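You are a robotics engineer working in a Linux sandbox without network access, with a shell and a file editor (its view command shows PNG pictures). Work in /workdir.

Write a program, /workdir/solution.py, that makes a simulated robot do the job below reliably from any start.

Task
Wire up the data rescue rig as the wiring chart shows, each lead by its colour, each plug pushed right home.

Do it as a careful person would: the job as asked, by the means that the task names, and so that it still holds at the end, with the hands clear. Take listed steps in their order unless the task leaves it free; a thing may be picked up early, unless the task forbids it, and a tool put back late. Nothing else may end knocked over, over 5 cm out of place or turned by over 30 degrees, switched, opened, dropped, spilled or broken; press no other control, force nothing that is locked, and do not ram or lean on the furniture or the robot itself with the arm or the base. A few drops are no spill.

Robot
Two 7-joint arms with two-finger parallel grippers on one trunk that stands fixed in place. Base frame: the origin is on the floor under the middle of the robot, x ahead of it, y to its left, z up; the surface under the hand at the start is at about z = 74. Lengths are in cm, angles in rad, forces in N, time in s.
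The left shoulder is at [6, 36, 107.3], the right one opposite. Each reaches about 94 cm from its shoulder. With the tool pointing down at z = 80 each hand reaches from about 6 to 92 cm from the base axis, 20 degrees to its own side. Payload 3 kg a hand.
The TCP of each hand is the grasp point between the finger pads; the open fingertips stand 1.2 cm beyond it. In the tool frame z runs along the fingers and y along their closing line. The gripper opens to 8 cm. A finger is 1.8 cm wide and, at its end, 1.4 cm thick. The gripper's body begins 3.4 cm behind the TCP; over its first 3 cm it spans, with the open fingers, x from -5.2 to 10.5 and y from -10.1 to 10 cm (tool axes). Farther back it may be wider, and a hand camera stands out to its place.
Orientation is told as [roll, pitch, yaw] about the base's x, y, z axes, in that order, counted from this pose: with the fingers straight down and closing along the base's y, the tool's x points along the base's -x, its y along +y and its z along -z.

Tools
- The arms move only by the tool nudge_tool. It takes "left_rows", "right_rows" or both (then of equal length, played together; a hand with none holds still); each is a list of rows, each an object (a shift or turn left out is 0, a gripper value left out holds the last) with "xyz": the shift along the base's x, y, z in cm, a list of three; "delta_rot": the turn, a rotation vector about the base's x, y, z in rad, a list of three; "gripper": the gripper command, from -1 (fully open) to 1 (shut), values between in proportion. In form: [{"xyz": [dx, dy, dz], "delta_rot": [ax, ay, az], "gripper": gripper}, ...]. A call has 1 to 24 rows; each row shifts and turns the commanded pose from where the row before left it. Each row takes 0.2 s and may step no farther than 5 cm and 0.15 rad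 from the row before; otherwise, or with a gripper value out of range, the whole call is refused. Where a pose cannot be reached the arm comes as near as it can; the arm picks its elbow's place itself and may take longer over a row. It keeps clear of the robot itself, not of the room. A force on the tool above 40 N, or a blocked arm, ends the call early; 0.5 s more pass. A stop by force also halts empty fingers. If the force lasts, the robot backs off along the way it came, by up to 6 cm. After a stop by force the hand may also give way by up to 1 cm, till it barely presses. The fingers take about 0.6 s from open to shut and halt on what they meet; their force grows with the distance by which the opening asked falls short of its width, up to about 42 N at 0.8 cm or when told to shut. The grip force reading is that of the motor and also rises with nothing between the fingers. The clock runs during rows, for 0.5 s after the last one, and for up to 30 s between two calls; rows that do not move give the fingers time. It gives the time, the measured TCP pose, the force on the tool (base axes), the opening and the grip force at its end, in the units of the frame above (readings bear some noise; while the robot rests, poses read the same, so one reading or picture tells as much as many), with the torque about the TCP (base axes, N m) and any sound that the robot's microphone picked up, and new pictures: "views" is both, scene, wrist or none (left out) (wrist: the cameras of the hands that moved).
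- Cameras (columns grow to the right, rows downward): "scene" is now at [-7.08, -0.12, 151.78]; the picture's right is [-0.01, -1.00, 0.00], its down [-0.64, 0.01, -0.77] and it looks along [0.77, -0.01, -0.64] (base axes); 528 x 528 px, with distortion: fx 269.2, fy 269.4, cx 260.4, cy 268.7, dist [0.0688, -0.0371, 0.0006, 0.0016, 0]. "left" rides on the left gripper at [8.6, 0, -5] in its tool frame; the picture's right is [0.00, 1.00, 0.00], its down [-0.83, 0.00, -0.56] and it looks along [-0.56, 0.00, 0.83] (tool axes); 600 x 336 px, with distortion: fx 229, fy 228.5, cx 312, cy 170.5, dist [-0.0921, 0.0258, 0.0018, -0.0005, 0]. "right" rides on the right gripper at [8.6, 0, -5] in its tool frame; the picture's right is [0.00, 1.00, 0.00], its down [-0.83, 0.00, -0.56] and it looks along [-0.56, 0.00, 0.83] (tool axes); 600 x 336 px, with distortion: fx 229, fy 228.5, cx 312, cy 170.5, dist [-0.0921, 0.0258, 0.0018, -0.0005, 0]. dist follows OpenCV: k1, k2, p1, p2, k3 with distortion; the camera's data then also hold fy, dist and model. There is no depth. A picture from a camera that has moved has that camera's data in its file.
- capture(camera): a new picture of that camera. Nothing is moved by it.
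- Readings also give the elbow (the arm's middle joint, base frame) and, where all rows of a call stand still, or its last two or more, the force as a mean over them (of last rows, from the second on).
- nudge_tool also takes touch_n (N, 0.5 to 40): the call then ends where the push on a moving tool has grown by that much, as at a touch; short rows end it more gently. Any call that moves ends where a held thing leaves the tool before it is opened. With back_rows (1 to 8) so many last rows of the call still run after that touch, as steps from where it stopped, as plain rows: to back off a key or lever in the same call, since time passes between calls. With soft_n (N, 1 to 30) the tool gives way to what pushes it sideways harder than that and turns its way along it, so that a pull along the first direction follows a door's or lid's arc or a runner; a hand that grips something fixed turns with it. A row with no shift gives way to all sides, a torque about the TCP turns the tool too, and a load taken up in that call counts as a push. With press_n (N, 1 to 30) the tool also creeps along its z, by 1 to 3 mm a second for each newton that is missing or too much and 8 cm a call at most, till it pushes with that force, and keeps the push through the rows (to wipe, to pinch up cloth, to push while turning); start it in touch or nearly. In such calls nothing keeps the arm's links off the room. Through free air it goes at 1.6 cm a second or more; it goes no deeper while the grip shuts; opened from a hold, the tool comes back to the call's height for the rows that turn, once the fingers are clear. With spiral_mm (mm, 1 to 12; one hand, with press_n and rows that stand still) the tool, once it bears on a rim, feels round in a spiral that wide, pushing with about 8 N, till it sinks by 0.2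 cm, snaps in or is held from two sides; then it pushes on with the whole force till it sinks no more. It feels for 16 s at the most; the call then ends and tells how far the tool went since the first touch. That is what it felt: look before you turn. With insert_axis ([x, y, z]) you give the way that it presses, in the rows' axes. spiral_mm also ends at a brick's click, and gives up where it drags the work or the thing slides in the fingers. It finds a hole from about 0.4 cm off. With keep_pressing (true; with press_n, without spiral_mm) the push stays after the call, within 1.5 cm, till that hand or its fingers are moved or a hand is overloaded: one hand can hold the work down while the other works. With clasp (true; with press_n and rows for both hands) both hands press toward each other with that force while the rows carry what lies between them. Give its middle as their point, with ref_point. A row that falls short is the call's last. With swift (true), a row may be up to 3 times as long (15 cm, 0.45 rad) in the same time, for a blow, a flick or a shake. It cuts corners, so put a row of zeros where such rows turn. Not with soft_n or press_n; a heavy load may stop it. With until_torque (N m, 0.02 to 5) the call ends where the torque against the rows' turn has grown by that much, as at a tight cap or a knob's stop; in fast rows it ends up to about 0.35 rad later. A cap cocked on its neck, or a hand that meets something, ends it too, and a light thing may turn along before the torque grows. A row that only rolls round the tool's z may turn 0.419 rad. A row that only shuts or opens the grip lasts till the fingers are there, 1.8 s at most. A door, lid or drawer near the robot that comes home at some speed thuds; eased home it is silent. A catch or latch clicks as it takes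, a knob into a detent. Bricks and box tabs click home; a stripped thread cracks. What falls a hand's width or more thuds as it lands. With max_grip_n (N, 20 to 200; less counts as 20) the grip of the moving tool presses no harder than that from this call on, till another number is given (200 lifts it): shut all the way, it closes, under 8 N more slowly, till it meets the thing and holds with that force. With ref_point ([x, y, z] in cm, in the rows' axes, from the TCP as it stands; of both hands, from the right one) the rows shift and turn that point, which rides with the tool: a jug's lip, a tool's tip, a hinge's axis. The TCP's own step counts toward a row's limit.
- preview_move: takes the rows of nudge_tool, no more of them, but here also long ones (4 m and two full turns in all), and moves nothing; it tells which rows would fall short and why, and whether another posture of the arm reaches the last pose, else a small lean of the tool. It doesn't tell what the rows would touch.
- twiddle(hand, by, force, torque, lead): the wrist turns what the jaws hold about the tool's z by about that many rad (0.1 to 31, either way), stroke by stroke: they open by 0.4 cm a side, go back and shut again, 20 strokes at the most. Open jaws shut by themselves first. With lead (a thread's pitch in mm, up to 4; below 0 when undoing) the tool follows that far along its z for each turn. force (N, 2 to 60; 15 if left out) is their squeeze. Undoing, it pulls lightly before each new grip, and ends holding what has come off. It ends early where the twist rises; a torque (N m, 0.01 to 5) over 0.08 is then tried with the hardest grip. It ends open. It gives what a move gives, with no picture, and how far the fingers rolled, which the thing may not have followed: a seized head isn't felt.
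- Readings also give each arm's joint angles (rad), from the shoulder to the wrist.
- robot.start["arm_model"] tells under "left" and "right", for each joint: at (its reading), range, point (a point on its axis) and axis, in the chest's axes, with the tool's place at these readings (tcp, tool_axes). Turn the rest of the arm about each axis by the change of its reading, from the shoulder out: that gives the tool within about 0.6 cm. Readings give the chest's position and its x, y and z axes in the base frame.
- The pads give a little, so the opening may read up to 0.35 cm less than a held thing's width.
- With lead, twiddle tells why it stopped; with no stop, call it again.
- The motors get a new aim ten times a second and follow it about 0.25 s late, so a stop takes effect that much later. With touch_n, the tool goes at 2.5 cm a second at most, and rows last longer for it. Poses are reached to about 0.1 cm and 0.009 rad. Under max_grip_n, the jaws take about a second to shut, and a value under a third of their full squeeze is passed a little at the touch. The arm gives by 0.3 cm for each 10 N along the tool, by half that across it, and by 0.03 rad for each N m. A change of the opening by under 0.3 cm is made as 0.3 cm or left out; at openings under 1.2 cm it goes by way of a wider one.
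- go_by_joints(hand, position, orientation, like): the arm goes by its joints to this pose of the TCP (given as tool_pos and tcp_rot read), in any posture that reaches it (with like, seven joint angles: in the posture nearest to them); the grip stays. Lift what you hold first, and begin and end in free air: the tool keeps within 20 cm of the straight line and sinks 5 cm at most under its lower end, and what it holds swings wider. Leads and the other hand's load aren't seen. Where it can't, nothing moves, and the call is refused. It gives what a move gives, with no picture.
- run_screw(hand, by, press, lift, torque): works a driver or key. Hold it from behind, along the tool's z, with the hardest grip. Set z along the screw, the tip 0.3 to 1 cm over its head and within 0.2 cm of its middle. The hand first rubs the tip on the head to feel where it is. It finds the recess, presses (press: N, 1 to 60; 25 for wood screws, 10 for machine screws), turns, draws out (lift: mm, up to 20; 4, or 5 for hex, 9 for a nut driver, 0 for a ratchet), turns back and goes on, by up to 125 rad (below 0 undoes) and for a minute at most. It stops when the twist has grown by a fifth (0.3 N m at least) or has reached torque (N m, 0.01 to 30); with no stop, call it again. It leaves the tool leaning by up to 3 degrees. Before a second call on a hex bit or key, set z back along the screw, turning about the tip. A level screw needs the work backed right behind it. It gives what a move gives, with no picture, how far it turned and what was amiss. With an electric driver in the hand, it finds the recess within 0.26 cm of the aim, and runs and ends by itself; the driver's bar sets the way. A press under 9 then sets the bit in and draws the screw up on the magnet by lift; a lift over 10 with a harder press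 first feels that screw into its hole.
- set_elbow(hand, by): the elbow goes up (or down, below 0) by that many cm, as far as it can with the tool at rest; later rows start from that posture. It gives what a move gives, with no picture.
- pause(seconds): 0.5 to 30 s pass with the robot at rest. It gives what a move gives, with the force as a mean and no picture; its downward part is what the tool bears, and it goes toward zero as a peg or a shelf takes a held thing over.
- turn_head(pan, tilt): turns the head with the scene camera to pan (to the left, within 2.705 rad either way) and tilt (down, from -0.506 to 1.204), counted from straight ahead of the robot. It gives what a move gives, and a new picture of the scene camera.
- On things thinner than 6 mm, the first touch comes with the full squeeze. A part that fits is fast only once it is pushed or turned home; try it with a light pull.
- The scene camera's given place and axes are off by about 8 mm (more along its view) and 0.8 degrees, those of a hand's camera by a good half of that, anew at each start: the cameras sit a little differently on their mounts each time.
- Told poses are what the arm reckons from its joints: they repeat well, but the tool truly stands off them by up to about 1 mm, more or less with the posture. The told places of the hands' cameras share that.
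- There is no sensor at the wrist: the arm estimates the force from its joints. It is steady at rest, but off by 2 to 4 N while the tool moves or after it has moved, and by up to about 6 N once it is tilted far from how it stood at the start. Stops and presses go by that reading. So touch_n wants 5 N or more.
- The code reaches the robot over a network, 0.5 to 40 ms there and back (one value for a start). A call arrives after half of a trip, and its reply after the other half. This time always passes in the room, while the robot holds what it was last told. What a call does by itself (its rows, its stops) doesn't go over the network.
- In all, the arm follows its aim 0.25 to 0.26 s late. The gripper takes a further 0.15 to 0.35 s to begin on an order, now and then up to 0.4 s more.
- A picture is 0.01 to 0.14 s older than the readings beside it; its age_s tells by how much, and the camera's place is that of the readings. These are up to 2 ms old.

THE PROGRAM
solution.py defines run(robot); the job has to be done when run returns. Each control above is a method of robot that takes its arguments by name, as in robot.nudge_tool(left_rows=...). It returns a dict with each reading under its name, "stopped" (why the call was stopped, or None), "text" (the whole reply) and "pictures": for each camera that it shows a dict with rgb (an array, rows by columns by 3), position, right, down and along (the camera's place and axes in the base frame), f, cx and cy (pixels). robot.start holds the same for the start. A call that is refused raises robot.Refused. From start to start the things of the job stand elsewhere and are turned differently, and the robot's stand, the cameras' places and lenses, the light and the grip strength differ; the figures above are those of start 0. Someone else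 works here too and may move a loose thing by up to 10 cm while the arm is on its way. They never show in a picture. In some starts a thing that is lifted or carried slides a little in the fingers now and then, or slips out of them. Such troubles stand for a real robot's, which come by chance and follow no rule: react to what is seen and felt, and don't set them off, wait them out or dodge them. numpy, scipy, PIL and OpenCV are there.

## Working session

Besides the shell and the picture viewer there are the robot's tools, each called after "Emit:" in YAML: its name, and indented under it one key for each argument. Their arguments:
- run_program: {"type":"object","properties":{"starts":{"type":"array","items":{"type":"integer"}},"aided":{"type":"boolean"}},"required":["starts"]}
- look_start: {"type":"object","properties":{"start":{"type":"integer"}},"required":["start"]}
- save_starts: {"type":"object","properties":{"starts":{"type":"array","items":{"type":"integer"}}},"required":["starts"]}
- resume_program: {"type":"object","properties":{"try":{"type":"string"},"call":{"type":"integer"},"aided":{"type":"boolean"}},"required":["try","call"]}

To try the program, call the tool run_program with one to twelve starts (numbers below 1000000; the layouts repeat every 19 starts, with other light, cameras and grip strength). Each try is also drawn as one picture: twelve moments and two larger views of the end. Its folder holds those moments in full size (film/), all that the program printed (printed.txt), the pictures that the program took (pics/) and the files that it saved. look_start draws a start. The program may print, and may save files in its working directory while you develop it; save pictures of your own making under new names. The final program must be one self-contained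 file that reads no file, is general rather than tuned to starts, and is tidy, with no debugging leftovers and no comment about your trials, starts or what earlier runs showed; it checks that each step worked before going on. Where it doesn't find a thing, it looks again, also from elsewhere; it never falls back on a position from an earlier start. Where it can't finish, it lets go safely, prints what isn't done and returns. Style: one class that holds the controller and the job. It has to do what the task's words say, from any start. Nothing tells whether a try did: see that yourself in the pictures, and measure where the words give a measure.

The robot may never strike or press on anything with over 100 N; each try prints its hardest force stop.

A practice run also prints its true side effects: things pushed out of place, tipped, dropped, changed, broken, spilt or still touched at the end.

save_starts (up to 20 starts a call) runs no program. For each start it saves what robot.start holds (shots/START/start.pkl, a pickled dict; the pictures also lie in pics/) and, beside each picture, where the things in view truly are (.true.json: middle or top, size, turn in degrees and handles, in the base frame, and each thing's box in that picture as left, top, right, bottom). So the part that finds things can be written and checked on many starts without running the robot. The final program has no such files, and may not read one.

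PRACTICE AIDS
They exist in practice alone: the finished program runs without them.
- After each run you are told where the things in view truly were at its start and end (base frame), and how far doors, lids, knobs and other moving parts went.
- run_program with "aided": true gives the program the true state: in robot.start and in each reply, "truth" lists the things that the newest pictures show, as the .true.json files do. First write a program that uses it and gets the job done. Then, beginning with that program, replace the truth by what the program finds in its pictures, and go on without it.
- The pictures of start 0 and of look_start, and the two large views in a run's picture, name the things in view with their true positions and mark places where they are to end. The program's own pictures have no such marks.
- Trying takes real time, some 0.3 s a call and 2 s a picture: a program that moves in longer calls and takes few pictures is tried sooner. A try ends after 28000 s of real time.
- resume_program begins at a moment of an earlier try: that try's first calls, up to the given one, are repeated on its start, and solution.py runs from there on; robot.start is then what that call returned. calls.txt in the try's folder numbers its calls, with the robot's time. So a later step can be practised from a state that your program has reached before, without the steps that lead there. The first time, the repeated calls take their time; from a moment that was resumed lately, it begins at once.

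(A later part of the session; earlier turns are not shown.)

```bash
cd /workdir && cat src/a_head.py src/b_motion.py
```

```text
"""Wires up the data rescue rig as its wiring chart shows.

Lengths are in cm, forces in N. Planning is done in the rig's frame: x toward
the devices, whose front faces are at x = 0, y to the left of the rig's middle,
z up from the bench. A pose is (x, y, z, roll, pitch, yaw). A hand's own frame
has x ahead (away from its camera), y along the closing line and z up.
"""
from functools import lru_cache
from types import SimpleNamespace as Record

import cv2
import numpy as np
from scipy.optimize import least_squares
from scipy.spatial.transform import Rotation

BENCH_Z = 74.0
BENCH_EDGE = -22.7
SOCKET_Z = 3.2
BODY, RELIEF, CORD, ROUNDING = 2.8, 0.9, 0.4, 0.24
KINDS = {
    'barrel': Record(width=1.2, height=1.2, tip=0.9, hole=(0.64, 0.64)),
    'usb': Record(width=1.7, height=1.0, tip=0.9, hole=(1.38, 0.6)),
    'lan': Record(width=1.5, height=1.3, tip=1.3, hole=(1.32, 0.92)),
}
SOCKETS = {
    'supply 12 V': (30.3, 'barrel'), 'supply 19 V': (22.7, 'barrel'),
    'dock 12 V': (12.7, 'barrel'), 'dock DATA': (6.3, 'usb'),
    'cloner 19 V': (-2.8, 'barrel'), 'cloner SOURCE': (-7.6, 'usb'),
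    'cloner TARGET': (-12.4, 'usb'), 'cloner LAN': (-17.2, 'lan'),
    'store LAN': (-26.05, 'lan'), 'store COPY': (-31.25, 'usb'),
}
WIRING = {
    'red': ('supply 12 V', 'dock 12 V'),
    'yellow': ('supply 19 V', 'cloner 19 V'),
    'blue': ('dock DATA', 'cloner SOURCE'),
    'green': ('cloner LAN', 'store LAN'),
}
LEAD_LENGTH = {'red': 44.0, 'yellow': 51.0, 'blue': 44.0, 'green': 44.4}
# How a cord sinks to the bench behind a plug that is in: lengths along it, and heights there.
ARCH = ((0.0, 3.0, 6.0, 10.0, 14.0), (3.2, 2.9, 2.35, 1.45, 0.65))
# Log chroma of each lead, counted from that of the mat.
CHROMA = {'red': (0.55, -0.37), 'yellow': (0.76, 0.37), 'blue': (-0.85, -0.07), 'green': (-0.33, 0.49)}
# Devices: y from, y to, height, colour.
DEVICES = [(19.0, 33.8, 7.0, (95, 102, 115)), (3.0, 15.8, 6.2, (38, 36, 36)),
           (-19.8, -0.2, 6.2, (185, 180, 165)), (-33.8, -23.0, 7.8, (30, 55, 115))]
DEVICE_DEPTH = 9.0
MAT_RGB = (120, 100, 85)
# Other things to keep off (disk, tool stand, its tools, battery tray): x from, x to, y from, y to, height.
OBSTACLES = [(3.5, 7.0, 4.5, 14.5, 11.2), (-19.0, 6.0, 45.5, 64.0, 2.5),
             (-17.0, 4.0, 47.5, 64.0, 13.0), (-16.0, 8.0, -70.0, -48.0, 3.0)]
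# The hand without its fingers: x from, x to, half width, height of the underside over the TCP.
HAND = [(-1.6, 1.6, 10.1, 3.4), (-2.3, 2.3, 10.3, 4.6), (-3.2, 3.2, 10.3, 7.0), (2.8, 5.2, 1.9, 4.3),
        (-9.4, -3.0, 3.0, 4.5), (-11.3, -9.4, 3.0, 6.0), (-5.5, 5.5, 5.5, 9.0)]
PAD_HALF, PAD_THICK, PAD_BELOW, PAD_GIVE = 0.9, 1.4, 1.2, 0.0025
SIDE, OTHER = {'left': 1, 'right': -1}, {'left': 'right', 'right': 'left'}
SHOULDER = (6.0, 36.0)
READY_JOINTS = [0.0, 0.0, 0.0, 2.25, 0.0, 0.9, 0.0]
TRAVEL_Z, CARRY_Z, BOW_Z = 16.0, 8.5, 6.5
GRASP_TILT, GRASP_BACK = 6.0, 0.35
STIFFNESS = 32.0
MAP_X, MAP_Y, MAP_CELL = (-26.0, 10.0), (-47.0, 45.0), 0.1


class RigWirer:
    """Finds the rig and the leads with the hand cameras and plugs them in one by one."""

    def __init__(self, robot):
        self.robot = robot
        self.state = robot.start
        self.rig = np.zeros(3)
        self.aim = {hand: self.reading(hand) for hand in SIDE}
        self.mount = {hand: np.zeros(6) for hand in SIDE}
        self.mat = {}
        self.views = []
        self.labels = None
        self.plugs = []
        self.seated = {}
        self.setbacks = []
        self.shifts = []
        self.last_shift = None
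        self.hull = np.array([(x, y, z) for low, high, half, z in HAND
                              for x in np.linspace(low, high, int((high - low) / 0.8) + 2)
                              for y in np.linspace(-half, half, int(half / 0.3) + 2)])

    # ---------------------------------------------------------------- frames and motion

    @staticmethod
    def pose(x, y, z, yaw=0.0, tilt=0.0, roll=0.0):
        """A pose from angles in degrees; with a tilt the fingers point forward."""
        return np.array([x, y, z, *np.radians([roll, -tilt, yaw])])

    @staticmethod
    def axes(pose):
        return Rotation.from_euler('xyz', pose[3:]).as_matrix()

    def compose(self, frame, pose):
        """A pose that is given in the frame of another."""
        axes = self.axes(frame)
        return np.r_[frame[:3] + axes @ pose[:3], Rotation.from_matrix(axes @ self.axes(pose)).as_euler('xyz')]

    def inverse(self, pose):
        axes = self.axes(pose)
        return np.r_[-pose[:3] @ axes, Rotation.from_matrix(axes.T).as_euler('xyz')]

    @staticmethod
    def at_height(pose, z):
        return np.r_[pose[:2], z, pose[3:]]

    @staticmethod
    def heading(yaw):
        return np.array([np.cos(yaw), np.sin(yaw)])

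    @staticmethod
    def wrapped(angle):
        return (angle + np.pi) % (2 * np.pi) - np.pi

    @staticmethod
    def placement(rig):
        """Origin and axes of the rig's frame in the base frame."""
        return np.array([rig[0], rig[1], BENCH_Z]), Rotation.from_euler('z', rig[2]).as_matrix()

    def to_base(self, pose):
        origin, axes = self.placement(self.rig)
        return np.r_[origin + axes @ pose[:3], pose[3:5], pose[5] + self.rig[2]]

    def to_rig(self, pose):
        origin, axes = self.placement(self.rig)
        return np.r_[(pose[:3] - origin) @ axes, pose[3:5], pose[5] - self.rig[2]]

    def reading(self, hand, near_yaw=0.0):
        pose = np.r_[self.state[hand + '_tool_pos'], self.state[hand + '_tcp_rot']]
        pose[5] = near_yaw + self.wrapped(pose[5] - near_yaw)
        return pose

    def where(self, hand):
        return self.to_rig(self.reading(hand, self.aim[hand][5]))

    def aimed(self, hand, x=0.0, y=0.0, z=0.0):
        """The commanded pose in the rig's frame, shifted."""
        return self.to_rig(self.aim[hand]) + [x, y, z, 0, 0, 0]

    def force(self, hand):
        return np.array(self.state[hand + '_wrist_force']) @ self.placement(self.rig)[1]

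    def width(self, hand):
        return self.state[hand + '_grip_width']

    def thickness(self, hand):
        """The width of what the fingers hold, with the give of their pads allowed for."""
        return self.width(hand) + PAD_GIVE * self.state[hand + '_grasp_force']

    def rows(self, hand, poses, step, turn=0.135):
        """Rows that lead from the commanded pose through the given ones."""
        track = [self.aim[hand]]
        for pose in poses:
            start, end = track[-1], self.to_base(pose)
            shift = end - start
            count = int(np.ceil(max(np.linalg.norm(shift[:3]) / step, np.linalg.norm(shift[3:]) / turn, 1)))
            track += [start + shift * k / count for k in range(1, count + 1)]
        turns = Rotation.from_euler('xyz', np.array(track)[:, 3:])
        turns = (turns[1:] * turns[:-1].inv()).as_rotvec()
        return [{'xyz': (b[:3] - a[:3]).tolist(), 'delta_rot': w.tolist()}
                for a, b, w in zip(track, track[1:], turns)]

    def move(self, paths, step=4.5, opening=None, settle=0, slack=1.0, **options):
        """Moves each named hand through its poses; raises RuntimeError unless all arrive."""
        rows = {hand: self.rows(hand, poses, step) for hand, poses in paths.items()}
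        count = max(map(len, rows.values())) + settle
        for hand, poses in paths.items():
            rows[hand] += [{} for _ in range(count - len(rows[hand]))]
            self.aim[hand] = self.to_base(poses[-1])
            if opening is not None:
                rows[hand][0]['gripper'] = 1 - opening / 4
        trouble = None
        for first in range(0, count, 24):
            self.state = self.robot.nudge_tool(
                **{hand + '_rows': rows[hand][first:first + 24] for hand in rows}, **options)
            trouble = self.state['stopped']
            if trouble:
                break
        for hand in paths:
            now = self.reading(hand, self.aim[hand][5])
            error = now - self.aim[hand]
            if np.linalg.norm(error[:3]) > slack or np.linalg.norm(error[3:]) > 0.08:
                trouble = trouble or f'the {hand} hand fell short'
            elif np.linalg.norm(error[3:]) > 0.035:
                self.aim[hand][3:] = now[3:]
        if trouble:
            for hand in paths:
                self.aim[hand] = self.reading(hand, self.aim[hand][5])
            raise RuntimeError(trouble)

    def grip(self, hand, opening, **options):
        self.state = self.robot.nudge_tool(**{hand + '_rows': [{'gripper': 1 - opening / 4}]}, **options)
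        if self.state['stopped']:
            self.aim[hand] = self.reading(hand, self.aim[hand][5])

    def reach(self, hand, pose, step=3.0):
        """Moves to a pose; gives what must be added to poses near it for the hand to be truly there."""
        self.move({hand: [pose]}, step=step, settle=1)
        return np.r_[(pose - self.where(hand))[:3], 0, 0, 0]

    def rise(self, hand):
        """Goes straight up until the hand is over everything on the bench."""
        lack = TRAVEL_Z - 2.0 - self.aimed(hand)[2]
        if lack > 0:
            self.move({hand: [self.aimed(hand, z=min(lack, 4.0)), self.aimed(hand, z=lack + 2.0)]}, step=3.0, slack=3.0)

    def rest_pose(self, hand):
        return self.to_rig(self.pose(37.0, 57.0 * SIDE[hand], BENCH_Z + 30.0))

    def straighten(self, hand):
        """Takes the arm to its rest pose in the ready posture."""
        self.rise(hand)
        self.move({hand: [self.aimed(hand, z=max(26.0 - self.aimed(hand)[2], 0.0))]}, slack=8.0)
        goal = self.to_base(self.rest_pose(hand))
        self.state = self.robot.go_by_joints(hand=hand, position=goal[:3].tolist(),
                                             orientation=goal[3:].tolist(), like=READY_JOINTS)
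        self.aim[hand] = self.reading(hand)
```

```bash
cd /workdir && cat src/f_deeds.py
```

```text
    # ---------------------------------------------------------------- deeds

    def approach(self, hand, pose, opening, settle=0):
        """Sends the other hand out of the way and brings this one over a place and down to the pose."""
        self.move({OTHER[hand]: [self.rest_pose(OTHER[hand])]}, slack=5.0)
        self.move({hand: [self.at_height(pose, max(TRAVEL_Z, pose[2])), pose]}, opening=opening, settle=settle)

    def feel(self, hand, poses, step, force):
        """Moves until the hand meets something; True if it went all the way."""
        try:
            self.move({hand: poses}, step=step, touch_n=force)
        except RuntimeError:
            return False
        return True

    def lower(self, hand, pose, slant=0.0):
        """Sets the fingers down, and stops if they meet something; gives the arm's offset there."""
        offset = self.reach(hand, pose + [-slant, 0, 2.6, 0, 0, 0])
        heights = (2.1, 1.6, 1.2, 0.85, 0.55, 0.35, 0.2, 0.1, 0.0, 0.0)
        self.feel(hand, [pose + offset + [-slant * min(z, 1), 0, z, 0, 0, 0] for z in heights], 0.6, 12.0)
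        error = self.where(hand) - pose
        if np.linalg.norm(error[:2]) > 0.35 or error[2] > 0.2:
            raise RuntimeError(f'the {hand} hand did not get down to its place')
        return offset

    def rake(self, plan):
        hand = plan.hand
        self.approach(hand, self.at_height(plan.pose - [0.4, 0, 0, 0, 0, 0], 10.0), 0.0)
        end = plan.end + self.lower(hand, plan.pose, slant=0.4)
        for _ in range(3):
            if self.feel(hand, [end], 1.0, 15.0):
                break
            self.move({hand: [self.aimed(hand, z=0.1)]})
            end[2] += 0.1
        self.move({hand: [self.aimed(hand, 0.6, 0, 0.1), self.aimed(hand, 0.6, 0, 3.0)]}, step=1.5)

    def carry(self, plan):
        hand = plan.hand
        self.approach(hand, self.at_height(plan.pose, 10.0), plan.opening)
        self.lower(hand, plan.pose)
        self.grip(hand, 0.0)
        if not 0.25 * plan.width < self.width(hand) < plan.width + 0.5:
            self.grip(hand, plan.opening)
            raise RuntimeError(f'the {plan.plug.colour} lead is not in the fingers')
        self.move({hand: plan.path}, step=1.5, touch_n=12.0)
        self.grip(hand, plan.width + 1.4)

    def flatten(self, hand, kind, pose, gap):
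        """Takes a propped plug lightly and presses it flat on the mat; gives its pose there."""
        rise = pose[2] + GRASP_BACK * np.sin(pose[4]) - kind.height / 2 + 0.25
        offset = self.lower(hand, self.grasp_pose(pose, rise))
        self.grip(hand, kind.width - 0.25)
        before = self.where(hand)
        back = (BODY / 2 + kind.tip) * (1 - np.cos(pose[4])) * self.heading(pose[5])
        goal = self.grasp_pose(pose - [*back, 0, 0, 0, 0], 0.0)
        self.feel(hand, [goal + offset, goal + offset - [0, 0, 0.7, 0, 0, 0]], 0.15, 18.0)
        if self.where(hand)[2] > goal[2] + 0.7:
            self.grip(hand, kind.width + 1.0)
            self.lower(hand, self.grasp_pose(pose, gap))
        return pose + np.r_[(self.where(hand) - before)[:2], 0, 0, 0, 0]

    def is_square(self, hand, colour):
        """Whether the fingers hold a plug by its sides, as they must to put it in."""
        return abs(self.thickness(hand) - self.kind(colour).width) < 0.1

    def take(self, plan):
        """Takes a plug by its body; gives its pose in the hand's frame."""
        hand, plug, kind = plan.hand, plan.plug, self.kind(plan.plug.colour)
        opening, yaw = kind.width + 1.0, self.easiest(hand, plug.pose)[0][5]
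        hover = self.pose(*(plug.pose[:2] + 3.5 * self.heading(yaw)), 9.0, np.degrees(yaw), -10)
        hover[2] += max(self.lack(hover, opening) + 1.0, 0)
        self.approach(hand, hover, opening, settle=2)
        view = self.look(hand)
        pose, misfit = self.fit_plug(view, plug.colour, plug.pose, (0.5, 0.5, 0, 0, 0, 0.3))
        if misfit > 0.35 or np.linalg.norm(pose[:2] - plug.pose[:2]) > 0.8:
            raise RuntimeError(f'the {plug.colour} plug is no longer where it was')
        pose[5] = yaw + self.wrapped(pose[5] - yaw)
        if pose[3] == 0:
            pose = self.fit_pitch(view, plug.colour, pose)
        self.move({hand: [self.at_height(self.grasp_pose(pose, plan.gap), hover[2])]}, step=3.0)
        if pose[4] > 0:
            pose = self.flatten(hand, kind, pose, plan.gap)
        else:
            self.lower(hand, self.grasp_pose(pose, plan.gap))
        self.grip(hand, 0.0)
        if not self.is_square(hand, plug.colour):
            self.grip(hand, opening)
            self.feel(hand, [self.aimed(hand, *(-0.45 * self.heading(pose[5])))], 0.5, 10.0)
            self.grip(hand, 0.0)
        if not kind.height - 0.1 < self.thickness(hand) < np.hypot(kind.width, kind.height):
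            self.grip(hand, opening + 0.3)
            raise RuntimeError(f'the {plug.colour} plug is not alone in the fingers')
        now = self.where(hand)
        along = (pose[:2] - now[:2]) @ self.heading(now[5])
        high = kind.height if self.is_square(hand, plug.colour) else kind.width
        lying = np.r_[now[:2] + along * self.heading(now[5]), high / 2, 0, 0, now[5]]
        clear = self.aimed(hand, *(-2.5 * self.heading(now[5])), 0.3)
        if plan.covered and self.lack(clear, kind.width) <= 0:
            self.feel(hand, [self.aimed(hand, z=0.3), clear], 0.5, 10.0)
        return self.compose(self.inverse(now), lying)

    def draw_through(self, hand, pose, socket):
        """Pulls the held plug's lead along, then brings the slack back low along the devices. It then
        lies in a flat bow; one that stood up would twist the other plug over."""
        self.feel(hand, [self.at_height(self.aimed(hand), min(pose[2], TRAVEL_Z + 1)), pose], 2.0, 8.0)
        now = self.aimed(hand)
        y = np.clip(now[1], -43, 35)
        bow = [np.r_[-13.0, y, BOW_Z, now[3:]], self.pose(-8.0, y - 5.0 * np.sign(now[5]), BOW_Z, 0.0, GRASP_TILT),
               self.pose(-7.0, SOCKETS[socket][0], CARRY_Z, 0.0, GRASP_TILT)]
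        self.move({hand: bow}, step=2.0)

    def turn_over(self, plan, held):
        """Has the other hand take a plug that is held askew or on its edge by its front, and turn it
        flat between the opened fingers. Gives its pose in the hand's frame then."""
        hand, helper, colour = plan.hand, OTHER[plan.hand], plan.plug.colour
        kind, side = self.kind(colour), SIDE[hand]
        y = np.clip(SOCKETS[plan.socket][0], -18.0 - self.rig[1], 18.0 - self.rig[1])
        level = self.pose(-14.0, y, 12.5, -70 * side, GRASP_TILT)
        raised = self.pose(-14.0, y, 12.5, -70 * side, GRASP_TILT + 25, 20 * side)
        self.move({hand: [self.at_height(self.aimed(hand), CARRY_Z), level, raised]}, step=2.0, settle=1, touch_n=14.0)
        axis = self.compose(self.where(hand), np.r_[0, 0, held[2:]])

        def helping(back, roll):
            rolled = self.compose(axis, self.pose(PAD_HALF + PAD_BELOW + 0.3 + back, 0, 0, roll=roll))
            return self.compose(rolled, self.pose(0, 0, 0, tilt=-90))

        on_edge, rise = self.thickness(hand) < kind.width, (kind.width - kind.height) / 2
        first, flat = (0.0, 90.0 * self.outward(plan.plug)) if on_edge else (90.0 * side, 90.0 * side)
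        self.move({helper: [helping(9.0, first)]}, opening=3.2)
        try:
            offset = self.reach(helper, helping(2.5, first))
            self.move({helper: [helping(0.0, first) + offset]}, step=0.5, settle=1, touch_n=10.0)
            self.grip(helper, 0.0)
            if self.thickness(helper) > kind.height - 0.2:
                self.grip(hand, 3.2)
                self.move({helper: [helping(0.0, roll) + offset for roll in np.linspace(first, flat, 13)],
                           hand: [self.compose(self.aimed(hand), self.pose(0, 0, rise))]}, settle=1)
        finally:
            self.grip(hand, 0.0)
            self.grip(helper, 3.2)
            self.move({helper: [self.compose(self.aimed(helper), self.pose(0, 0, 9.0)), self.rest_pose(helper)]}, slack=5.0)
            self.move({hand: [level]})
        if not self.is_square(hand, colour):
            raise RuntimeError(f'the {colour} plug could not be turned flat')
        return held - [0, 0, rise, 0, 0, 0]

    def inspect(self, hand, colour, held):
        """Looks how the plug sits in the fingers; gives its pose in the hand's frame."""
        view, now = self.look(hand), self.where(hand)
        expected = self.compose(now, held)
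        pose, misfit = self.fit_plug(view, colour, expected, (0, 0.1, 0, 0, 0, 0))
        shifted, rest = self.fit_plug(view, colour, expected, (0, 0.1, 0.3, 0, 0.1, 0))
        if rest < 0.9 * misfit and (abs(shifted[2] - pose[2]) > 0.17 or abs(shifted[4] - pose[4]) > 0.07):
            pose, misfit = shifted, rest
        if misfit > 0.3 or self.width(hand) < self.kind(colour).width - 0.3:
            raise RuntimeError(f'the {colour} plug has slipped')
        return self.compose(self.inverse(now), pose)

    def holding_at(self, held, colour, tip):
        """The hand's pose that holds the plug square to the devices with its tip at this point."""
        pitch = np.clip(0.0, held[4] - np.radians(15), held[4])
        if abs(pitch) > np.radians(8):
            raise RuntimeError(f'the {colour} plug has turned in the fingers')
        plug = self.compose(np.r_[tip, 0, pitch, 0], self.pose(-BODY / 2 - self.kind(colour).tip, 0, 0))
        return self.compose(plug, self.inverse(held))

    def push(self, hand, start, offset, depth, gentle=False, snapped=False):
        """Pushes the held plug on in steps until it stands firm, then eases off. At the pose start its
        tip is at the socket's mouth; depth counts from there. A gentle push ends early where the tip
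        has not entered. Gives whether the plug snapped home, and the depth reached."""
        idle, command, load = self.force(hand)[0], depth, 0.0
        while command < 3.5:
            limit = 19.0 if snapped else 32.0 if depth > 0.3 else 13.0 if gentle and depth < 0.15 else 27.0
            if load >= limit:
                break
            command += min(0.25, (34.0 - load) / STIFFNESS)
            try:
                self.move({hand: [start + offset + [command, 0, 0, 0, 0, 0]]}, settle=1, slack=2.0)
            except RuntimeError:
                return snapped or self.heard_snap(), self.where(hand)[0] - start[0]
            snapped = snapped or self.heard_snap()
            load, depth = idle - self.force(hand)[0], self.where(hand)[0] - start[0]
        self.move({hand: [self.aimed(hand, x=min(8.0 - load, 0) / STIFFNESS)]}, settle=1, slack=2.0)
        return snapped or self.heard_snap(), depth

    def heard_snap(self):
        return 'snap' in str(self.state.get('heard'))

    def insert(self, hand, colour, socket, held):
        """Pushes the held plug into its socket until it snaps home, and lets go of it."""
        mouth = np.array([0.0, SOCKETS[socket][0], SOCKET_Z])
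        for up, gentle in ((0, True), (0, False), (0.2, True), (-0.2, True)):
            held = self.inspect(hand, colour, held)
            start = self.holding_at(held, colour, mouth + [0, 0, up])
            before = start - [1.5, 0, 0, 0, 0, 0]
            offset = self.reach(hand, before, step=1.5)
            self.move({hand: [before + offset + [0.6, 0, 0, 0, 0, 0]]}, step=0.3, settle=1)
            offset[1:3] += (start - self.where(hand))[1:3] / 2
            snapped, depth = self.push(hand, start, offset, -0.9, gentle)
            if snapped:
                self.grip(hand, self.kind(colour).width + 1.0)
                self.note_seated(colour, socket, snapped=True)
                return
            self.move({hand: [before - [1.0, 0, 0, 0, 0, 0]]}, step=1.0, settle=2)
            held = self.compose(held, self.pose(-depth * (depth < 0.3), 0, 0))
        raise RuntimeError(f'the {colour} plug does not go into {socket}')

    def plug_in(self, plan):
        hand, colour, socket = plan.hand, plan.plug.colour, plan.socket
        held = self.take(plan)
        if plan.draw is not None:
            self.draw_through(hand, plan.draw, socket)
        if not self.is_square(hand, colour):
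            held = self.turn_over(plan, held)
        ready = self.holding_at(held, colour, [-4.0, SOCKETS[socket][0], SOCKET_Z])
        self.move({hand: [self.at_height(self.aimed(hand), CARRY_Z), self.at_height(ready, CARRY_Z), ready]},
                  step=2.0, settle=2, touch_n=14.0)
        self.insert(hand, colour, socket, held)

    def press_home(self, socket):
        """Takes hold of a plug that is in, which sets it straight, and pushes it until it stands firm."""
        seat, home = self.seated[socket], self.home_pose(socket)
        kind, out = self.kind(seat.colour), max(seat.out, 0.0)
        seat.pushes += 1
        grasp = self.grasp_pose(home - [out, 0, 0, 0, 0, 0], SOCKET_Z - kind.height / 2 + 0.1)
        aside = np.array([0, np.clip(seat.aside, -0.5, 0.5) * seat.loose, 0, 0, 0, 0])
        hand = min(SIDE, key=lambda hand: self.strain(hand, grasp) + 0.01 * abs(home[1] - 25 * SIDE[hand]))
        self.approach(hand, self.at_height(grasp, 10.0), kind.width + (1.8 if seat.loose or seat.pushes > 1 else 1.0))
        offset = self.lower(hand, grasp + aside)
        if aside.any():
            self.move({hand: [grasp + offset]}, step=0.3)
        self.grip(hand, 0.0)
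        if abs(self.thickness(hand) - kind.width) < 0.3:
            depth = kind.tip - out
            self.push(hand, grasp - [depth, 0, 0, 0, 0, 0], offset, depth, snapped=seat.snapped and out < 0.3)
            seat.first, seat.snapped = None, True
        self.grip(hand, kind.width + 1.0)
        self.rise(hand)

    def let_go(self, hand):
        """Lays down on the mat whatever the hand still holds."""
        if self.state[hand + '_grasp_force'] < 10.0 or not 0.1 < self.width(hand) < 2.5:
            return
        now = self.aimed(hand)
        place = self.low_pose((np.clip(now[0], -18.0, -13.5), np.clip(now[1], -39, 39)), now[5], GRASP_TILT, 0.5)
        self.feel(hand, [self.at_height(place, now[2] + 1.0)], 1.5, 10.0)
        self.feel(hand, [self.at_height(self.aimed(hand), place[2])], 1.5, 10.0)
        self.grip(hand, self.width(hand) + 1.2)

    def withdraw(self):
        """Brings both hands up, and into the ready posture if they have strayed from it."""
        for hand in SIDE:
            self.rise(hand)
        for hand in SIDE:
            joints = np.abs(self.state[hand + '_joint angles'])
            if joints[0] > 1.4 or joints[2] > 0.9 or joints[4] > 1.0:
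                self.straighten(hand)

    # ---------------------------------------------------------------- the job

    def review(self):
        """Counts the last shift as a setback if it has left its plug where it was."""
        plan, self.last_shift = self.last_shift, None
        if plan is not None and any(plug.colour == plan.plug.colour and np.linalg.norm((plug.pose - plan.plug.pose)[:2]) < 2.0
                                    for plug in self.plugs):
            self.setbacks.append((plan.plug.colour, plan.deed, plan.point))

    def step(self):
        """Looks, and does one deed; False once there is nothing left that can be done."""
        self.withdraw()
        for shift in (0.0, 5.0, -5.0):
            self.survey(shift)
            self.review()
            complete = len(self.seated) == 2 * len(WIRING)
            doubtful = [socket for socket, seat in self.seated.items()
                        if seat.loose and seat.pushes < 6 or complete and not seat.pressed and seat.pushes < 6]
            for socket in sorted(doubtful, key=SOCKETS.get):
                self.press_home(socket)
                self.seated[socket].pressed = complete
            if doubtful:
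                return True
            plan = self.choose()
            if plan is not None or complete:
                break
        if plan is None:
            return False
        for seat in self.seated.values():
            seat.pressed = False
        if plan.deed != 'grasp':
            self.shifts.append((plan.plug.colour, plan.deed))
        try:
            {'grasp': self.plug_in, 'carry': self.carry, 'rake': self.rake}[plan.deed](plan)
        except RuntimeError:
            self.setbacks.append((plan.plug.colour, plan.deed, plan.point))
            raise
        self.last_shift = None if plan.deed == 'grasp' else plan
        return True

    def work(self):
        if not self.calibrate():
            print('Not done: the rig was not found.')
            return
        for _ in range(70):
            try:
                if not self.step():
                    break
            except (RuntimeError, self.robot.Refused) as trouble:
                print('Trying again:', trouble)
                for hand in SIDE:
                    self.let_go(hand)
        self.withdraw()
        self.move({hand: [self.rest_pose(hand)] for hand in SIDE}, opening=8.0, slack=10.0)
        missing = [f'{colour} into {socket}' for colour, sockets in WIRING.items() for socket in sockets
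                   if socket not in self.seated or self.seated[socket].loose]
        print('Not done: ' + ', '.join(missing) if missing else 'All eight plugs are home.')


def run(robot):
    RigWirer(robot).work()
```

```bash
cd /workdir && cat src/e_plan.py
```

```text
    # ---------------------------------------------------------------- what a hand can do where

    def lack(self, pose, opening):
        """How much higher the hand would have to be to clear the fixed things and the plugs that are in."""
        fingers = [(x, side * (opening / 2 + y), z) for x in (-PAD_HALF, PAD_HALF) for side in (-1, 1)
                   for y, z in ((0, -PAD_BELOW), (PAD_THICK, -PAD_BELOW), (1.7, 0.6), (2.7, 2.2))]
        points = pose[:3] + np.vstack([self.hull, fingers]) @ self.axes(pose).T
        boxes = [(0, DEVICE_DEPTH, low, high, top) for low, high, top, _ in DEVICES] + OBSTACLES
        boxes += [(-4.5, 0, SOCKETS[socket][0] - 0.8, SOCKETS[socket][0] + 0.8, 3.8) for socket in self.seated]
        boxes = np.array(boxes) + [-0.35, 0.35, -0.35, 0.35, 0.25]
        x, y = points[:, :1], points[:, 1:2]
        over = (x > boxes[:, 0]) & (x < boxes[:, 1]) & (y > boxes[:, 2]) & (y < boxes[:, 3])
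        return np.max((over * boxes[:, 4]).max(1) - points[:, 2])

    def strain(self, hand, pose):
        """How awkward a pose is for the arm; infinite where it is out of reach."""
        base = self.to_base(pose)
        way = base[:2] - [SHOULDER[0], SHOULDER[1] * SIDE[hand]]
        reach, twist = np.linalg.norm(way), np.degrees(SIDE[hand] * (base[5] - np.arctan2(way[1], way[0])))
        if reach > 78 or not -195 < twist < 135 or base[1] * SIDE[hand] < -29:
            return np.inf
        return max(reach - 66, 0) / 6 + max(twist - 80, 0) / 25 + max(-twist - 130, 0) / 40

    def easiest(self, hand, pose):
        """The pose with its yaw counted the way round that suits the arm, and its strain."""
        options = [pose + [0, 0, 0, 0, 0, turn] for turn in (0, -2 * np.pi, 2 * np.pi)]
        strains = [self.strain(hand, option) for option in options]
        return options[np.argmin(strains)], min(strains)

    def low_pose(self, point, yaw, tilt, gap):
        """The pose with the fingertips that far over the bench."""
        lean = np.radians(tilt)
        return self.pose(*point, gap + PAD_BELOW * np.cos(lean) + PAD_HALF * np.sin(lean), np.degrees(yaw), tilt)

    def plugs_in(self, point, yaw, along, half, but=None):
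        """Whether a loose plug reaches into a rectangle."""
        for plug in self.plugs:
            if plug is not but and np.linalg.norm(plug.pose[:2] - point) < max(np.abs(along)) + half + 3:
                kind = self.kind(plug.colour)
                outline = np.vstack([
                    self.patch(plug.pose[:2], plug.pose[5], (-BODY / 2, BODY / 2 + kind.tip),
                               (-kind.width / 2, kind.width / 2), 0.5),
                    self.patch(plug.pose[:2], plug.pose[5], (-BODY / 2 - RELIEF, 0), (-0.3, 0.3), 0.5)]) - point
                ahead, aside = outline @ self.heading(yaw), outline @ self.heading(yaw + np.pi / 2)
                if np.any((ahead > along[0]) & (ahead < along[1]) & (abs(aside) < half)):
                    return True
        return False

    def arch_over(self, point, yaw, along, half):
        """How high the cords that rise to the sockets stand over a rectangle."""
        arches = np.vstack([np.zeros((0, 3))] + [seat.arch for seat in self.seated.values()])
        ahead, aside = ((arches[:, :2] - point) @ self.heading(yaw + turn) for turn in (0, np.pi / 2))
        return arches[(ahead > along[0] - CORD) & (ahead < along[1] + CORD) & (abs(aside) < half + CORD / 2), 2].max(initial=0)

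    def setback_cost(self, colour, deed, point):
        """Grows with the earlier failures of such a deed near this place, and with its repeats."""
        failures = [entry for entry in self.setbacks
                    if entry[:2] == (colour, deed) and np.linalg.norm(entry[2] - point) < 2.0]
        return 3.0 * len(failures) ** 2 + 0.8 * self.shifts.count((colour, deed))

    def outward(self, plug):
        """1 if the plug lies to the left of its cord, else -1."""
        cord = self.cord_of(plug)
        return np.copysign(1, plug.pose[1] - cord[:40][-1][1] if len(cord) else plug.pose[5])

    @staticmethod
    def draw_needed(y, side, socket, bars):
        """How far a plug at y has to be drawn back along its cord so that it can be lifted to its
        socket without hooking a lead that lies over the cord at one of the bars."""
        length = 0.0
        for beyond in sorted((y - bar) * side for bar in bars):
            if beyond - length > -3.0 and (beyond < (y - SOCKETS[socket][0]) * side or beyond - length < 3.0):
                length = beyond + 5.0
        return length

    def bars(self, plug):
        """The places in y where leads that are plugged in lie over a plug's cord."""
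        anchored = {seat.colour for seat in self.seated.values()}
        return [y for y, colour in self.covers(plug) if colour in anchored]

    def grasp_pose(self, pose, gap):
        return self.low_pose(pose[:2] - GRASP_BACK * self.heading(pose[5]), pose[5], GRASP_TILT, gap)

    def hands_for(self, colour, pose, socket):
        """The hands that can take a plug that lies so and bring it to the socket, the best first."""
        grasp = self.grasp_pose(pose, 0.15)
        if self.lack(grasp, self.kind(colour).width + 1.0) > 0:
            return []
        costs = [(self.easiest(hand, grasp)[1] + self.strain(hand, self.home_pose(socket)), hand) for hand in SIDE]
        return sorted(entry for entry in costs if np.isfinite(entry[0]))

    def body_grip(self, plug):
        """The cost of taking a plug by its body and how far over the bench the fingertips stay; None if blocked."""
        half, point, yaw = self.kind(plug.colour).width / 2, plug.pose[:2], plug.pose[5]
        if plug.misfit > (0.3 if plug.pose[3] else 0.25) or point[0] < BENCH_EDGE + 0.8:
            return None
        if self.plugs_in(point, yaw, (-1.5, 0.8), half + 2.15, plug):
            return None
        body = self.labels_at(self.patch(point, yaw, (-1.6, 1.2), (0.2 - half, half - 0.2)))
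        if np.mean((body > 0) & (body != self.number(plug.colour))) > 0.04:
            return None
        sides = np.vstack([self.patch(point, yaw, (-1.5, 0.8), span)
                           for span in ((half, half + 2.2), (-half - 2.2, -half))])
        labels = self.labels_at(sides)
        clear = abs((sides - point) @ self.heading(yaw + np.pi / 2)) > half + 0.7
        cords = (labels > 0) & (clear | (labels != self.number(plug.colour)))
        arch = self.arch_over(point, yaw, (-1.3, 0.6), half + 1.9)
        return 0.5 * cords.any() + (6.0 if arch > 1.2 else arch), 0.42 if cords.any() else 0.15

    def plan_grasp(self, plug, socket, partner, length):
        """How to take a plug and put it in, drawing its partner along by that length on the way; or None."""
        point, hands, grip = plug.pose[:2], self.hands_for(plug.colour, plug.pose, socket), self.body_grip(plug)
        if not hands or grip is None:
            return None
        draws = {hand: self.plan_draw(hand, plug, partner, length) if length else None for _, hand in hands}
        strain, hand = min((strain + 2.5 * (length > 0 and draws[hand] is None), hand) for strain, hand in hands)
        cost = grip[0] + strain + self.setback_cost(plug.colour, 'grasp', point)
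        cost += 9.0 * any((bar - point[1]) * (bar - SOCKETS[socket][0]) < 0 for bar in self.bars(plug))
        tip, half = (0.8, BODY / 2 + self.kind(plug.colour).tip + 0.5), self.kind(plug.colour).width / 2
        covered = set(self.labels_at(self.patch(point, plug.pose[5], tip, (-half, half)))) - {0, self.number(plug.colour)}
        covered = bool(covered) or self.arch_over(point, plug.pose[5], tip, half) > 0
        return Record(deed='grasp', plug=plug, socket=socket, point=point, cost=cost + 1.5 * covered,
                      hand=hand, gap=grip[1], draw=draws[hand], covered=covered)

    def plan_draw(self, hand, plug, partner, length):
        """Where to hold a plug so that the other plug of its lead slides that far along its cord."""
        goal = self.cord_of(partner)[:max(int(2 * length) - 4, 1)][-1]
        side, x = np.copysign(1, plug.pose[1] - goal[1]), -16.0
        square = (LEAD_LENGTH[plug.colour] - 1.0) ** 2 - (x - goal[0]) ** 2
        for y in np.arange(53.0, -30.0, -1.0) * side:
            z = np.sqrt(max(square - (y - goal[1]) ** 2, 0))
            pose, strain = self.easiest(hand, self.pose(x, y, z, 90 * side, GRASP_TILT))
            if np.isfinite(strain) and (TRAVEL_Z + 1 if abs(y) > 42 else CARRY_Z) <= z < 36:
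                return pose
        return None

    def landing_cost(self, plug, socket, pose):
        """How ill a place suits a plug that is to be taken from there; infinite if it cannot be."""
        point, yaw, half = pose[:2], pose[5], self.kind(plug.colour).width / 2
        hands = self.hands_for(plug.colour, pose, socket)
        if not hands or self.plugs_in(point, yaw, (-3.5, 3.0), half + 2.6, plug):
            return np.inf
        around = self.patch(point, yaw, (-3.5, 3.0), (-half - 2.6, half + 2.6), 0.3)
        labels = self.labels_at(around)
        other = (labels > 0) & (labels != self.number(plug.colour))
        aside = abs((around - point) @ self.heading(yaw + np.pi / 2))
        cost = 1.5 * (other & (aside < half + 0.3)).any() + 0.7 * (other & (aside < half + 1.0)).any()
        cost += 0.4 * other.any() + 3.0 * (self.arch_over(point, yaw, (-3.0, 2.5), half + 2.4) > 1.2)
        return cost + 0.5 * hands[0][0] + 0.02 * abs(point[1] - SOCKETS[socket][0])

    def anchors(self, colour):
        """Where the cord of a lead leaves those of its plugs that are in."""
        return [np.array([-BODY - RELIEF, SOCKETS[name][0]]) for name in WIRING[colour] if name in self.seated]

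    def landings(self, plug, socket):
        """Places to lay a plug down where it can be taken, as (cost, pose), the best first. It lies there
        in line with the rest of its cord, or with the way it was dragged."""
        cord, side, bars = self.cord_of(plug), self.outward(plug), self.bars(plug)
        draw = self.draw_needed(plug.pose[1], side, socket, bars)
        tethers = [(end, max(np.linalg.norm(plug.pose[:2] - end), 31.0)) for end in self.anchors(plug.colour)]
        places = []
        for x in np.arange(-19.0, -12.0, 1.1):
            for inward in np.arange(-6.0, max(16.0, draw + 5.0) + 0.1):
                point = np.array([x, plug.pose[1] - side * inward])
                way, back = point - cord[:45 + int(2 * max(inward, 0))][-1], plug.pose[:2] - point
                if (abs(point[1]) > 39 or np.linalg.norm(back) < 3
                        or any(np.linalg.norm(point - end) > length for end, length in tethers)):
                    continue
                cost = 0.1 * np.linalg.norm(back) + 5.0 * (self.draw_needed(point[1], side, socket, bars) > 0)
                cost += 0.3 * max(x + 13.5, -17.0 - x, 0)
                yaws = [(np.clip(np.arctan2(way[1], way[0]), -1.6, 1.6), cost)]
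                if back @ self.heading(plug.pose[5]) > -2.0:
                    yaws.append((np.arctan2(back[1], back[0]), cost + 1.0))
                for yaw, cost in yaws:
                    pose = np.r_[point, 0.6, 0, 0, yaw]
                    places.append((cost + self.landing_cost(plug, socket, pose), pose))
        return sorted((place for place in places if np.isfinite(place[0])), key=lambda place: place[0])

    def holds(self, plug):
        """Places to hold a lead near a plug: its body, and its cord, askew if need be."""
        cord, own, grip = self.cord_of(plug), self.number(plug.colour), self.body_grip(plug)
        if grip is not None:
            width = self.kind(plug.colour).width
            yield Record(point=plug.pose[:2] - GRASP_BACK * self.heading(plug.pose[5]), yaw=plug.pose[5], width=width,
                         opening=width + 1.0, gap=grip[1], length=GRASP_BACK, cost=grip[0] + 0.5)
        anchored = [self.number(seat.colour) for seat in self.seated.values()]
        lying = LEAD_LENGTH[plug.colour] - 2 * (BODY + RELIEF) - ARCH[0][-1] * (own in anchored)
        for index in range(3, min(len(cord) - 8, 60, int(2 * lying)), 2):
            point, way = cord[index], cord[index - 2] - cord[index + 2]
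            if point[0] < BENCH_EDGE + 0.6 or self.labels_at(point) != own:
                continue
            for skew in np.radians([0, 25, -25, 45, -45, 58, -58, 68, -68]):
                yaw = np.arctan2(way[1], way[0]) + skew
                opening = min(max(2 * (0.55 + PAD_HALF * abs(np.sin(skew))) / np.cos(skew), 1.5), 8.0)
                span = opening / 2 + PAD_THICK + 0.2
                ground = self.patch(point, yaw, (-1.1, 1.1), (-span, span))
                labels = self.labels_at(ground)
                tips = abs((ground - point) @ self.heading(yaw + np.pi / 2)) > opening / 2 + 0.1
                if (labels[tips] == own).sum() > 2 or self.plugs_in(point, yaw, (-1.1, 1.1), span):
                    continue
                others, caught = set(labels) - {0, own}, set(labels[~tips]) - {0, own}
                cost = 0.125 * index + 1.2 * skew ** 2 + 6.0 * bool(others) + 6.0 * bool(caught & set(anchored))
                cost += 3.0 * self.arch_over(point, yaw, (-PAD_HALF, PAD_HALF), span)
                yield Record(point=point, yaw=yaw, width=CORD, opening=opening, gap=0.05,
                             length=0.5 * index + BODY / 2 + RELIEF, cost=cost)

    def pinches(self, plug):
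        """For each place to hold a lead, the best way for each hand, facing the plug or facing back."""
        found = []
        for hold in self.holds(plug):
            cost = hold.cost + self.setback_cost(plug.colour, 'carry', hold.point)
            for back in (0, np.pi):
                poses = (self.low_pose(hold.point, self.wrapped(hold.yaw + back), tilt, hold.gap) for tilt in (4, 10))
                pose = next((pose for pose in poses if self.lack(pose, hold.opening) <= 0), None)
                for hand in SIDE if pose is not None else ():
                    turned, strain = self.easiest(hand, pose)
                    found.append(Record(hold=hold, hand=hand, pose=turned, back=back,
                                        cost=cost + 0.5 * strain + 0.3 * bool(back)))
        ranked = sorted((pinch for pinch in found if np.isfinite(pinch.cost)), key=lambda pinch: -pinch.cost)
        return list({(pinch.hold.length, pinch.hand, pinch.back): pinch for pinch in ranked}.values())

    def plan_carry(self, plug, socket):
        """How to take a lead and lay its plug down in a better place, or None. A plug goes along
        with a hold near it, and only trails behind a far one."""
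        pinches, bars, anchors, plans = self.pinches(plug), self.bars(plug), self.anchors(plug.colour), []
        for cost, place in self.landings(plug, socket) if pinches else ():
            back = plug.pose[:2] - place[:2]
            astray = np.linalg.norm(back - max(back @ self.heading(place[5]), 0) * self.heading(place[5]))
            for pinch in pinches:
                length = pinch.hold.length
                point = place[:2] - length * self.heading(place[5])
                if point[0] < BENCH_EDGE + (-7.0 if anchors and length > 9.0 else 1.5) or abs(point[1]) > 42:
                    continue
                if any(np.linalg.norm(point - anchor) > LEAD_LENGTH[plug.colour] - length - 5.0 for anchor in anchors):
                    continue
                turn = self.wrapped(place[5] + pinch.back - pinch.pose[5])
                total = pinch.cost + cost + 0.4 * abs(turn) + astray * max(length - 7.0, 0) / 15
                total += 6.0 * any((bar - point[1]) * (bar - pinch.pose[1]) < 0 for bar in bars)
                total += 0.7 * max(BENCH_EDGE + 1.5 - point[0], 0)
                plans.append((total, pinch, point, turn))
        options = []
        for total, pinch, point, turn in sorted(plans, key=lambda plan: plan[0])[:400]:
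            goal = self.low_pose(point, pinch.pose[5] + turn, 4, pinch.hold.gap + 0.3)
            options.append((total + 0.5 * self.strain(pinch.hand, goal), pinch, goal))
        for total, pinch, goal in sorted(options, key=lambda option: option[0]):
            if np.isinf(total) or self.plugs_in(goal[:2], goal[5], (-1.2, 1.2), 2.6, plug):
                continue
            lift = max(0.8 * pinch.hold.length, 4.0) if plug.pose[0] < BENCH_EDGE + 1.5 else 2.0
            start = pinch.pose + [0, 0, lift, 0, 0, 0]
            middle = np.r_[min(start[0], goal[0]), (start[1] + goal[1]) / 2, start[2:]]
            path = [start, middle if start[0] > goal[0] else start, self.at_height(goal, start[2])]
            for anchor in anchors:
                tether = max(np.linalg.norm(pose[:2] - anchor) for pose in (start, goal)) + 0.3
                radius = np.sqrt(max(tether ** 2 - (start[2] - SOCKET_Z) ** 2, tether ** 2 / 3))
                for pose in path:
                    pose[:2] = anchor + (pose[:2] - anchor) * min(radius / np.linalg.norm(pose[:2] - anchor), 1)
            path.append(goal)
            if all(self.lack(a + (b - a) * k, pinch.hold.width + 1.4) <= 0
                   for a, b in zip(path, path[1:]) for k in (0.25, 0.5, 0.75, 1)):
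                return Record(deed='carry', plug=plug, point=pinch.pose[:2], hand=pinch.hand, pose=pinch.pose,
                              opening=pinch.hold.opening, width=pinch.hold.width, path=path, cost=3.0 + total)
        return None

    def plan_rake(self, plug):
        """How to draw a cord away from the devices with the shut fingers, or None."""
        cord, best = self.cord_of(plug), None
        for index in range(3, min(len(cord) - 6, 70), 2):
            point, way = cord[index], cord[index - 2] - cord[index + 2]
            if point[0] < -11.0 or abs(way[0]) > abs(way[1]):
                continue
            edges = (point + [shift, 0] for shift in np.arange(0.4, 3.5, 0.15))
            edge = next((e for e in edges if not self.labels_at(self.patch(e, 0, (-0.2, 0.7), (-1.6, 1.6))).any()), None)
            if edge is None or self.plugs_in(edge, 0, (-0.3, 1.9), 1.7):
                continue
            poses = (self.raking_pose(edge, tilt) for tilt in (10, 16, 22, 26))
            pose = next((pose for pose in poses if self.lack(pose, 0.0) <= 0), None)
            if pose is None:
                continue
            end = np.array([-13.2, edge[1]])
            lane = self.patch(edge, 0, (end[0] - edge[0] - 0.5, 0), (-1.7, 1.7), 0.25)
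            labels = self.labels_at(lane)
            cost = 4.5 + 0.15 * index + 1.0 * len(set(labels) - {0, self.number(plug.colour)})
            cost += 4.0 * (self.arch_over(edge, 0, (end[0] - edge[0], 1.8), 1.7) > 1.2)
            cost += self.setback_cost(plug.colour, 'rake', point)
            cost += 2.0 * self.plugs_in(edge, 0, (end[0] - edge[0] - 2.0, 0), 2.0, plug)
            cost += 2.0 * self.plugs_in(np.array([-12.0, plug.pose[1]]), 0, (-3.0, 9.0), 2.0, plug)
            strain, hand = min((self.strain(hand, pose) + 0.01 * abs(edge[1] - 25 * side), hand)
                               for hand, side in SIDE.items())
            if np.isfinite(strain) and (best is None or cost + strain < best.cost):
                best = Record(deed='rake', plug=plug, point=point, hand=hand, pose=pose,
                              end=self.raking_pose(end, 10), cost=cost + strain)
        return best

    def raking_pose(self, edge, tilt):
        """The pose that puts the near edge of the fingertips on this place of the bench."""
        lean = np.radians(tilt)
        return self.low_pose(edge + [PAD_HALF * np.cos(lean) - PAD_BELOW * np.sin(lean), 0], 0.0, tilt, 0.06)

    # ---------------------------------------------------------------- what to do next

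    def errands(self):
        """Each loose plug with its socket; the left plug of a lead goes to the left socket."""
        pairs = []
        for colour, sockets in WIRING.items():
            empty = sorted((socket for socket in sockets if socket not in self.seated), key=lambda name: SOCKETS[name][0])
            plugs = [plug for plug in self.plugs if plug.colour == colour]
            hidden = self.hidden_plug(colour) if len(plugs) < len(empty) else None
            pairs += zip(sorted(plugs + [hidden] * (hidden is not None), key=lambda plug: plug.pose[1]), empty)
        return pairs

    def orders(self, errands):
        """For each errand, the order that begins with it and hooks the fewest leads round each other:
        its cost, and how far each plug has to be drawn back before its turn."""
        anchored = {seat.colour for seat in self.seated.values()}
        covers = [self.covers(plug) for plug, _ in errands]

        def begin_with(index, done):
            plug, socket = errands[index]
            started = [errands[k][0].colour for k in done]
            fixed = [y for y, colour in covers[index] if colour in anchored]
            fixed += [SOCKETS[errands[k][1]][0] for k in done if errands[k][0].colour != plug.colour]
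            loose = [y for y, colour in covers[index] if colour not in started]
            needs = [self.draw_needed(plug.pose[1], self.outward(plug), socket, bars) for bars in (fixed, fixed + loose)]
            if plug.colour in started:
                cost = 0.5 * (needs[1] > 0) + 0.06 * needs[1] + 3.0 * (needs[1] > 30)
            else:
                cost = 3.5 * (needs[0] > 0) + 2.0 * (needs[1] > 0)
            cost += 0.3 * len({other.colour for k, (other, _) in enumerate(errands) if k not in done}
                              & (anchored | set(started)) - {plug.colour})
            rest, draws = best_after(done | {index})
            return cost + rest, {**draws, index: needs[1]}

        @lru_cache(maxsize=None)
        def best_after(done):
            return min((begin_with(index, done) for index in range(len(errands)) if index not in done),
                       key=lambda order: order[0], default=(0.0, {}))

        return [begin_with(index, frozenset()) for index in range(len(errands))]

    def plan_errand(self, plug, socket, partner, draw):
        """How to put a plug in, or to bring it to where it can be taken; or None."""
        plans = [self.plan_grasp(plug, socket, partner, draw)]
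        if (plans[0] is None or plans[0].cost > 5.0) and len(self.cord_of(plug)) > 12:
            plans += [self.plan_carry(plug, socket), self.plan_rake(plug) if plug.pose[0] > -11.5 else None]
        return min((plan for plan in plans if plan is not None), key=lambda plan: plan.cost, default=None)

    def choose(self):
        """The next deed, or None."""
        errands, ranked, best = self.errands(), [], None
        for (plug, socket), (cost, draws) in zip(errands, self.orders(errands)):
            partner, draw = next(((other, draws[k]) for k, (other, _) in enumerate(errands)
                                  if other.colour == plug.colour and other is not plug), (None, 0.0))
            if partner is None or partner.pose[0] < BENCH_EDGE + 0.8 or not len(self.cord_of(partner)):
                draw = 0.0
            cost -= 20.0 * (plug.pose[0] < BENCH_EDGE + 0.8)
            cost += 1.0 * sum(entry[0] == plug.colour for entry in self.setbacks[-4:])
            ranked.append((cost, plug, socket, partner, draw))
        for cost, plug, socket, partner, draw in sorted(ranked, key=lambda entry: entry[0]):
            if best is not None and best[0] <= cost:
                break
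            plan = self.plan_errand(plug, socket, partner, draw)
            if plan is not None and (best is None or cost + 0.25 * plan.cost < best[0]):
                best = cost + 0.25 * plan.cost, plan
```

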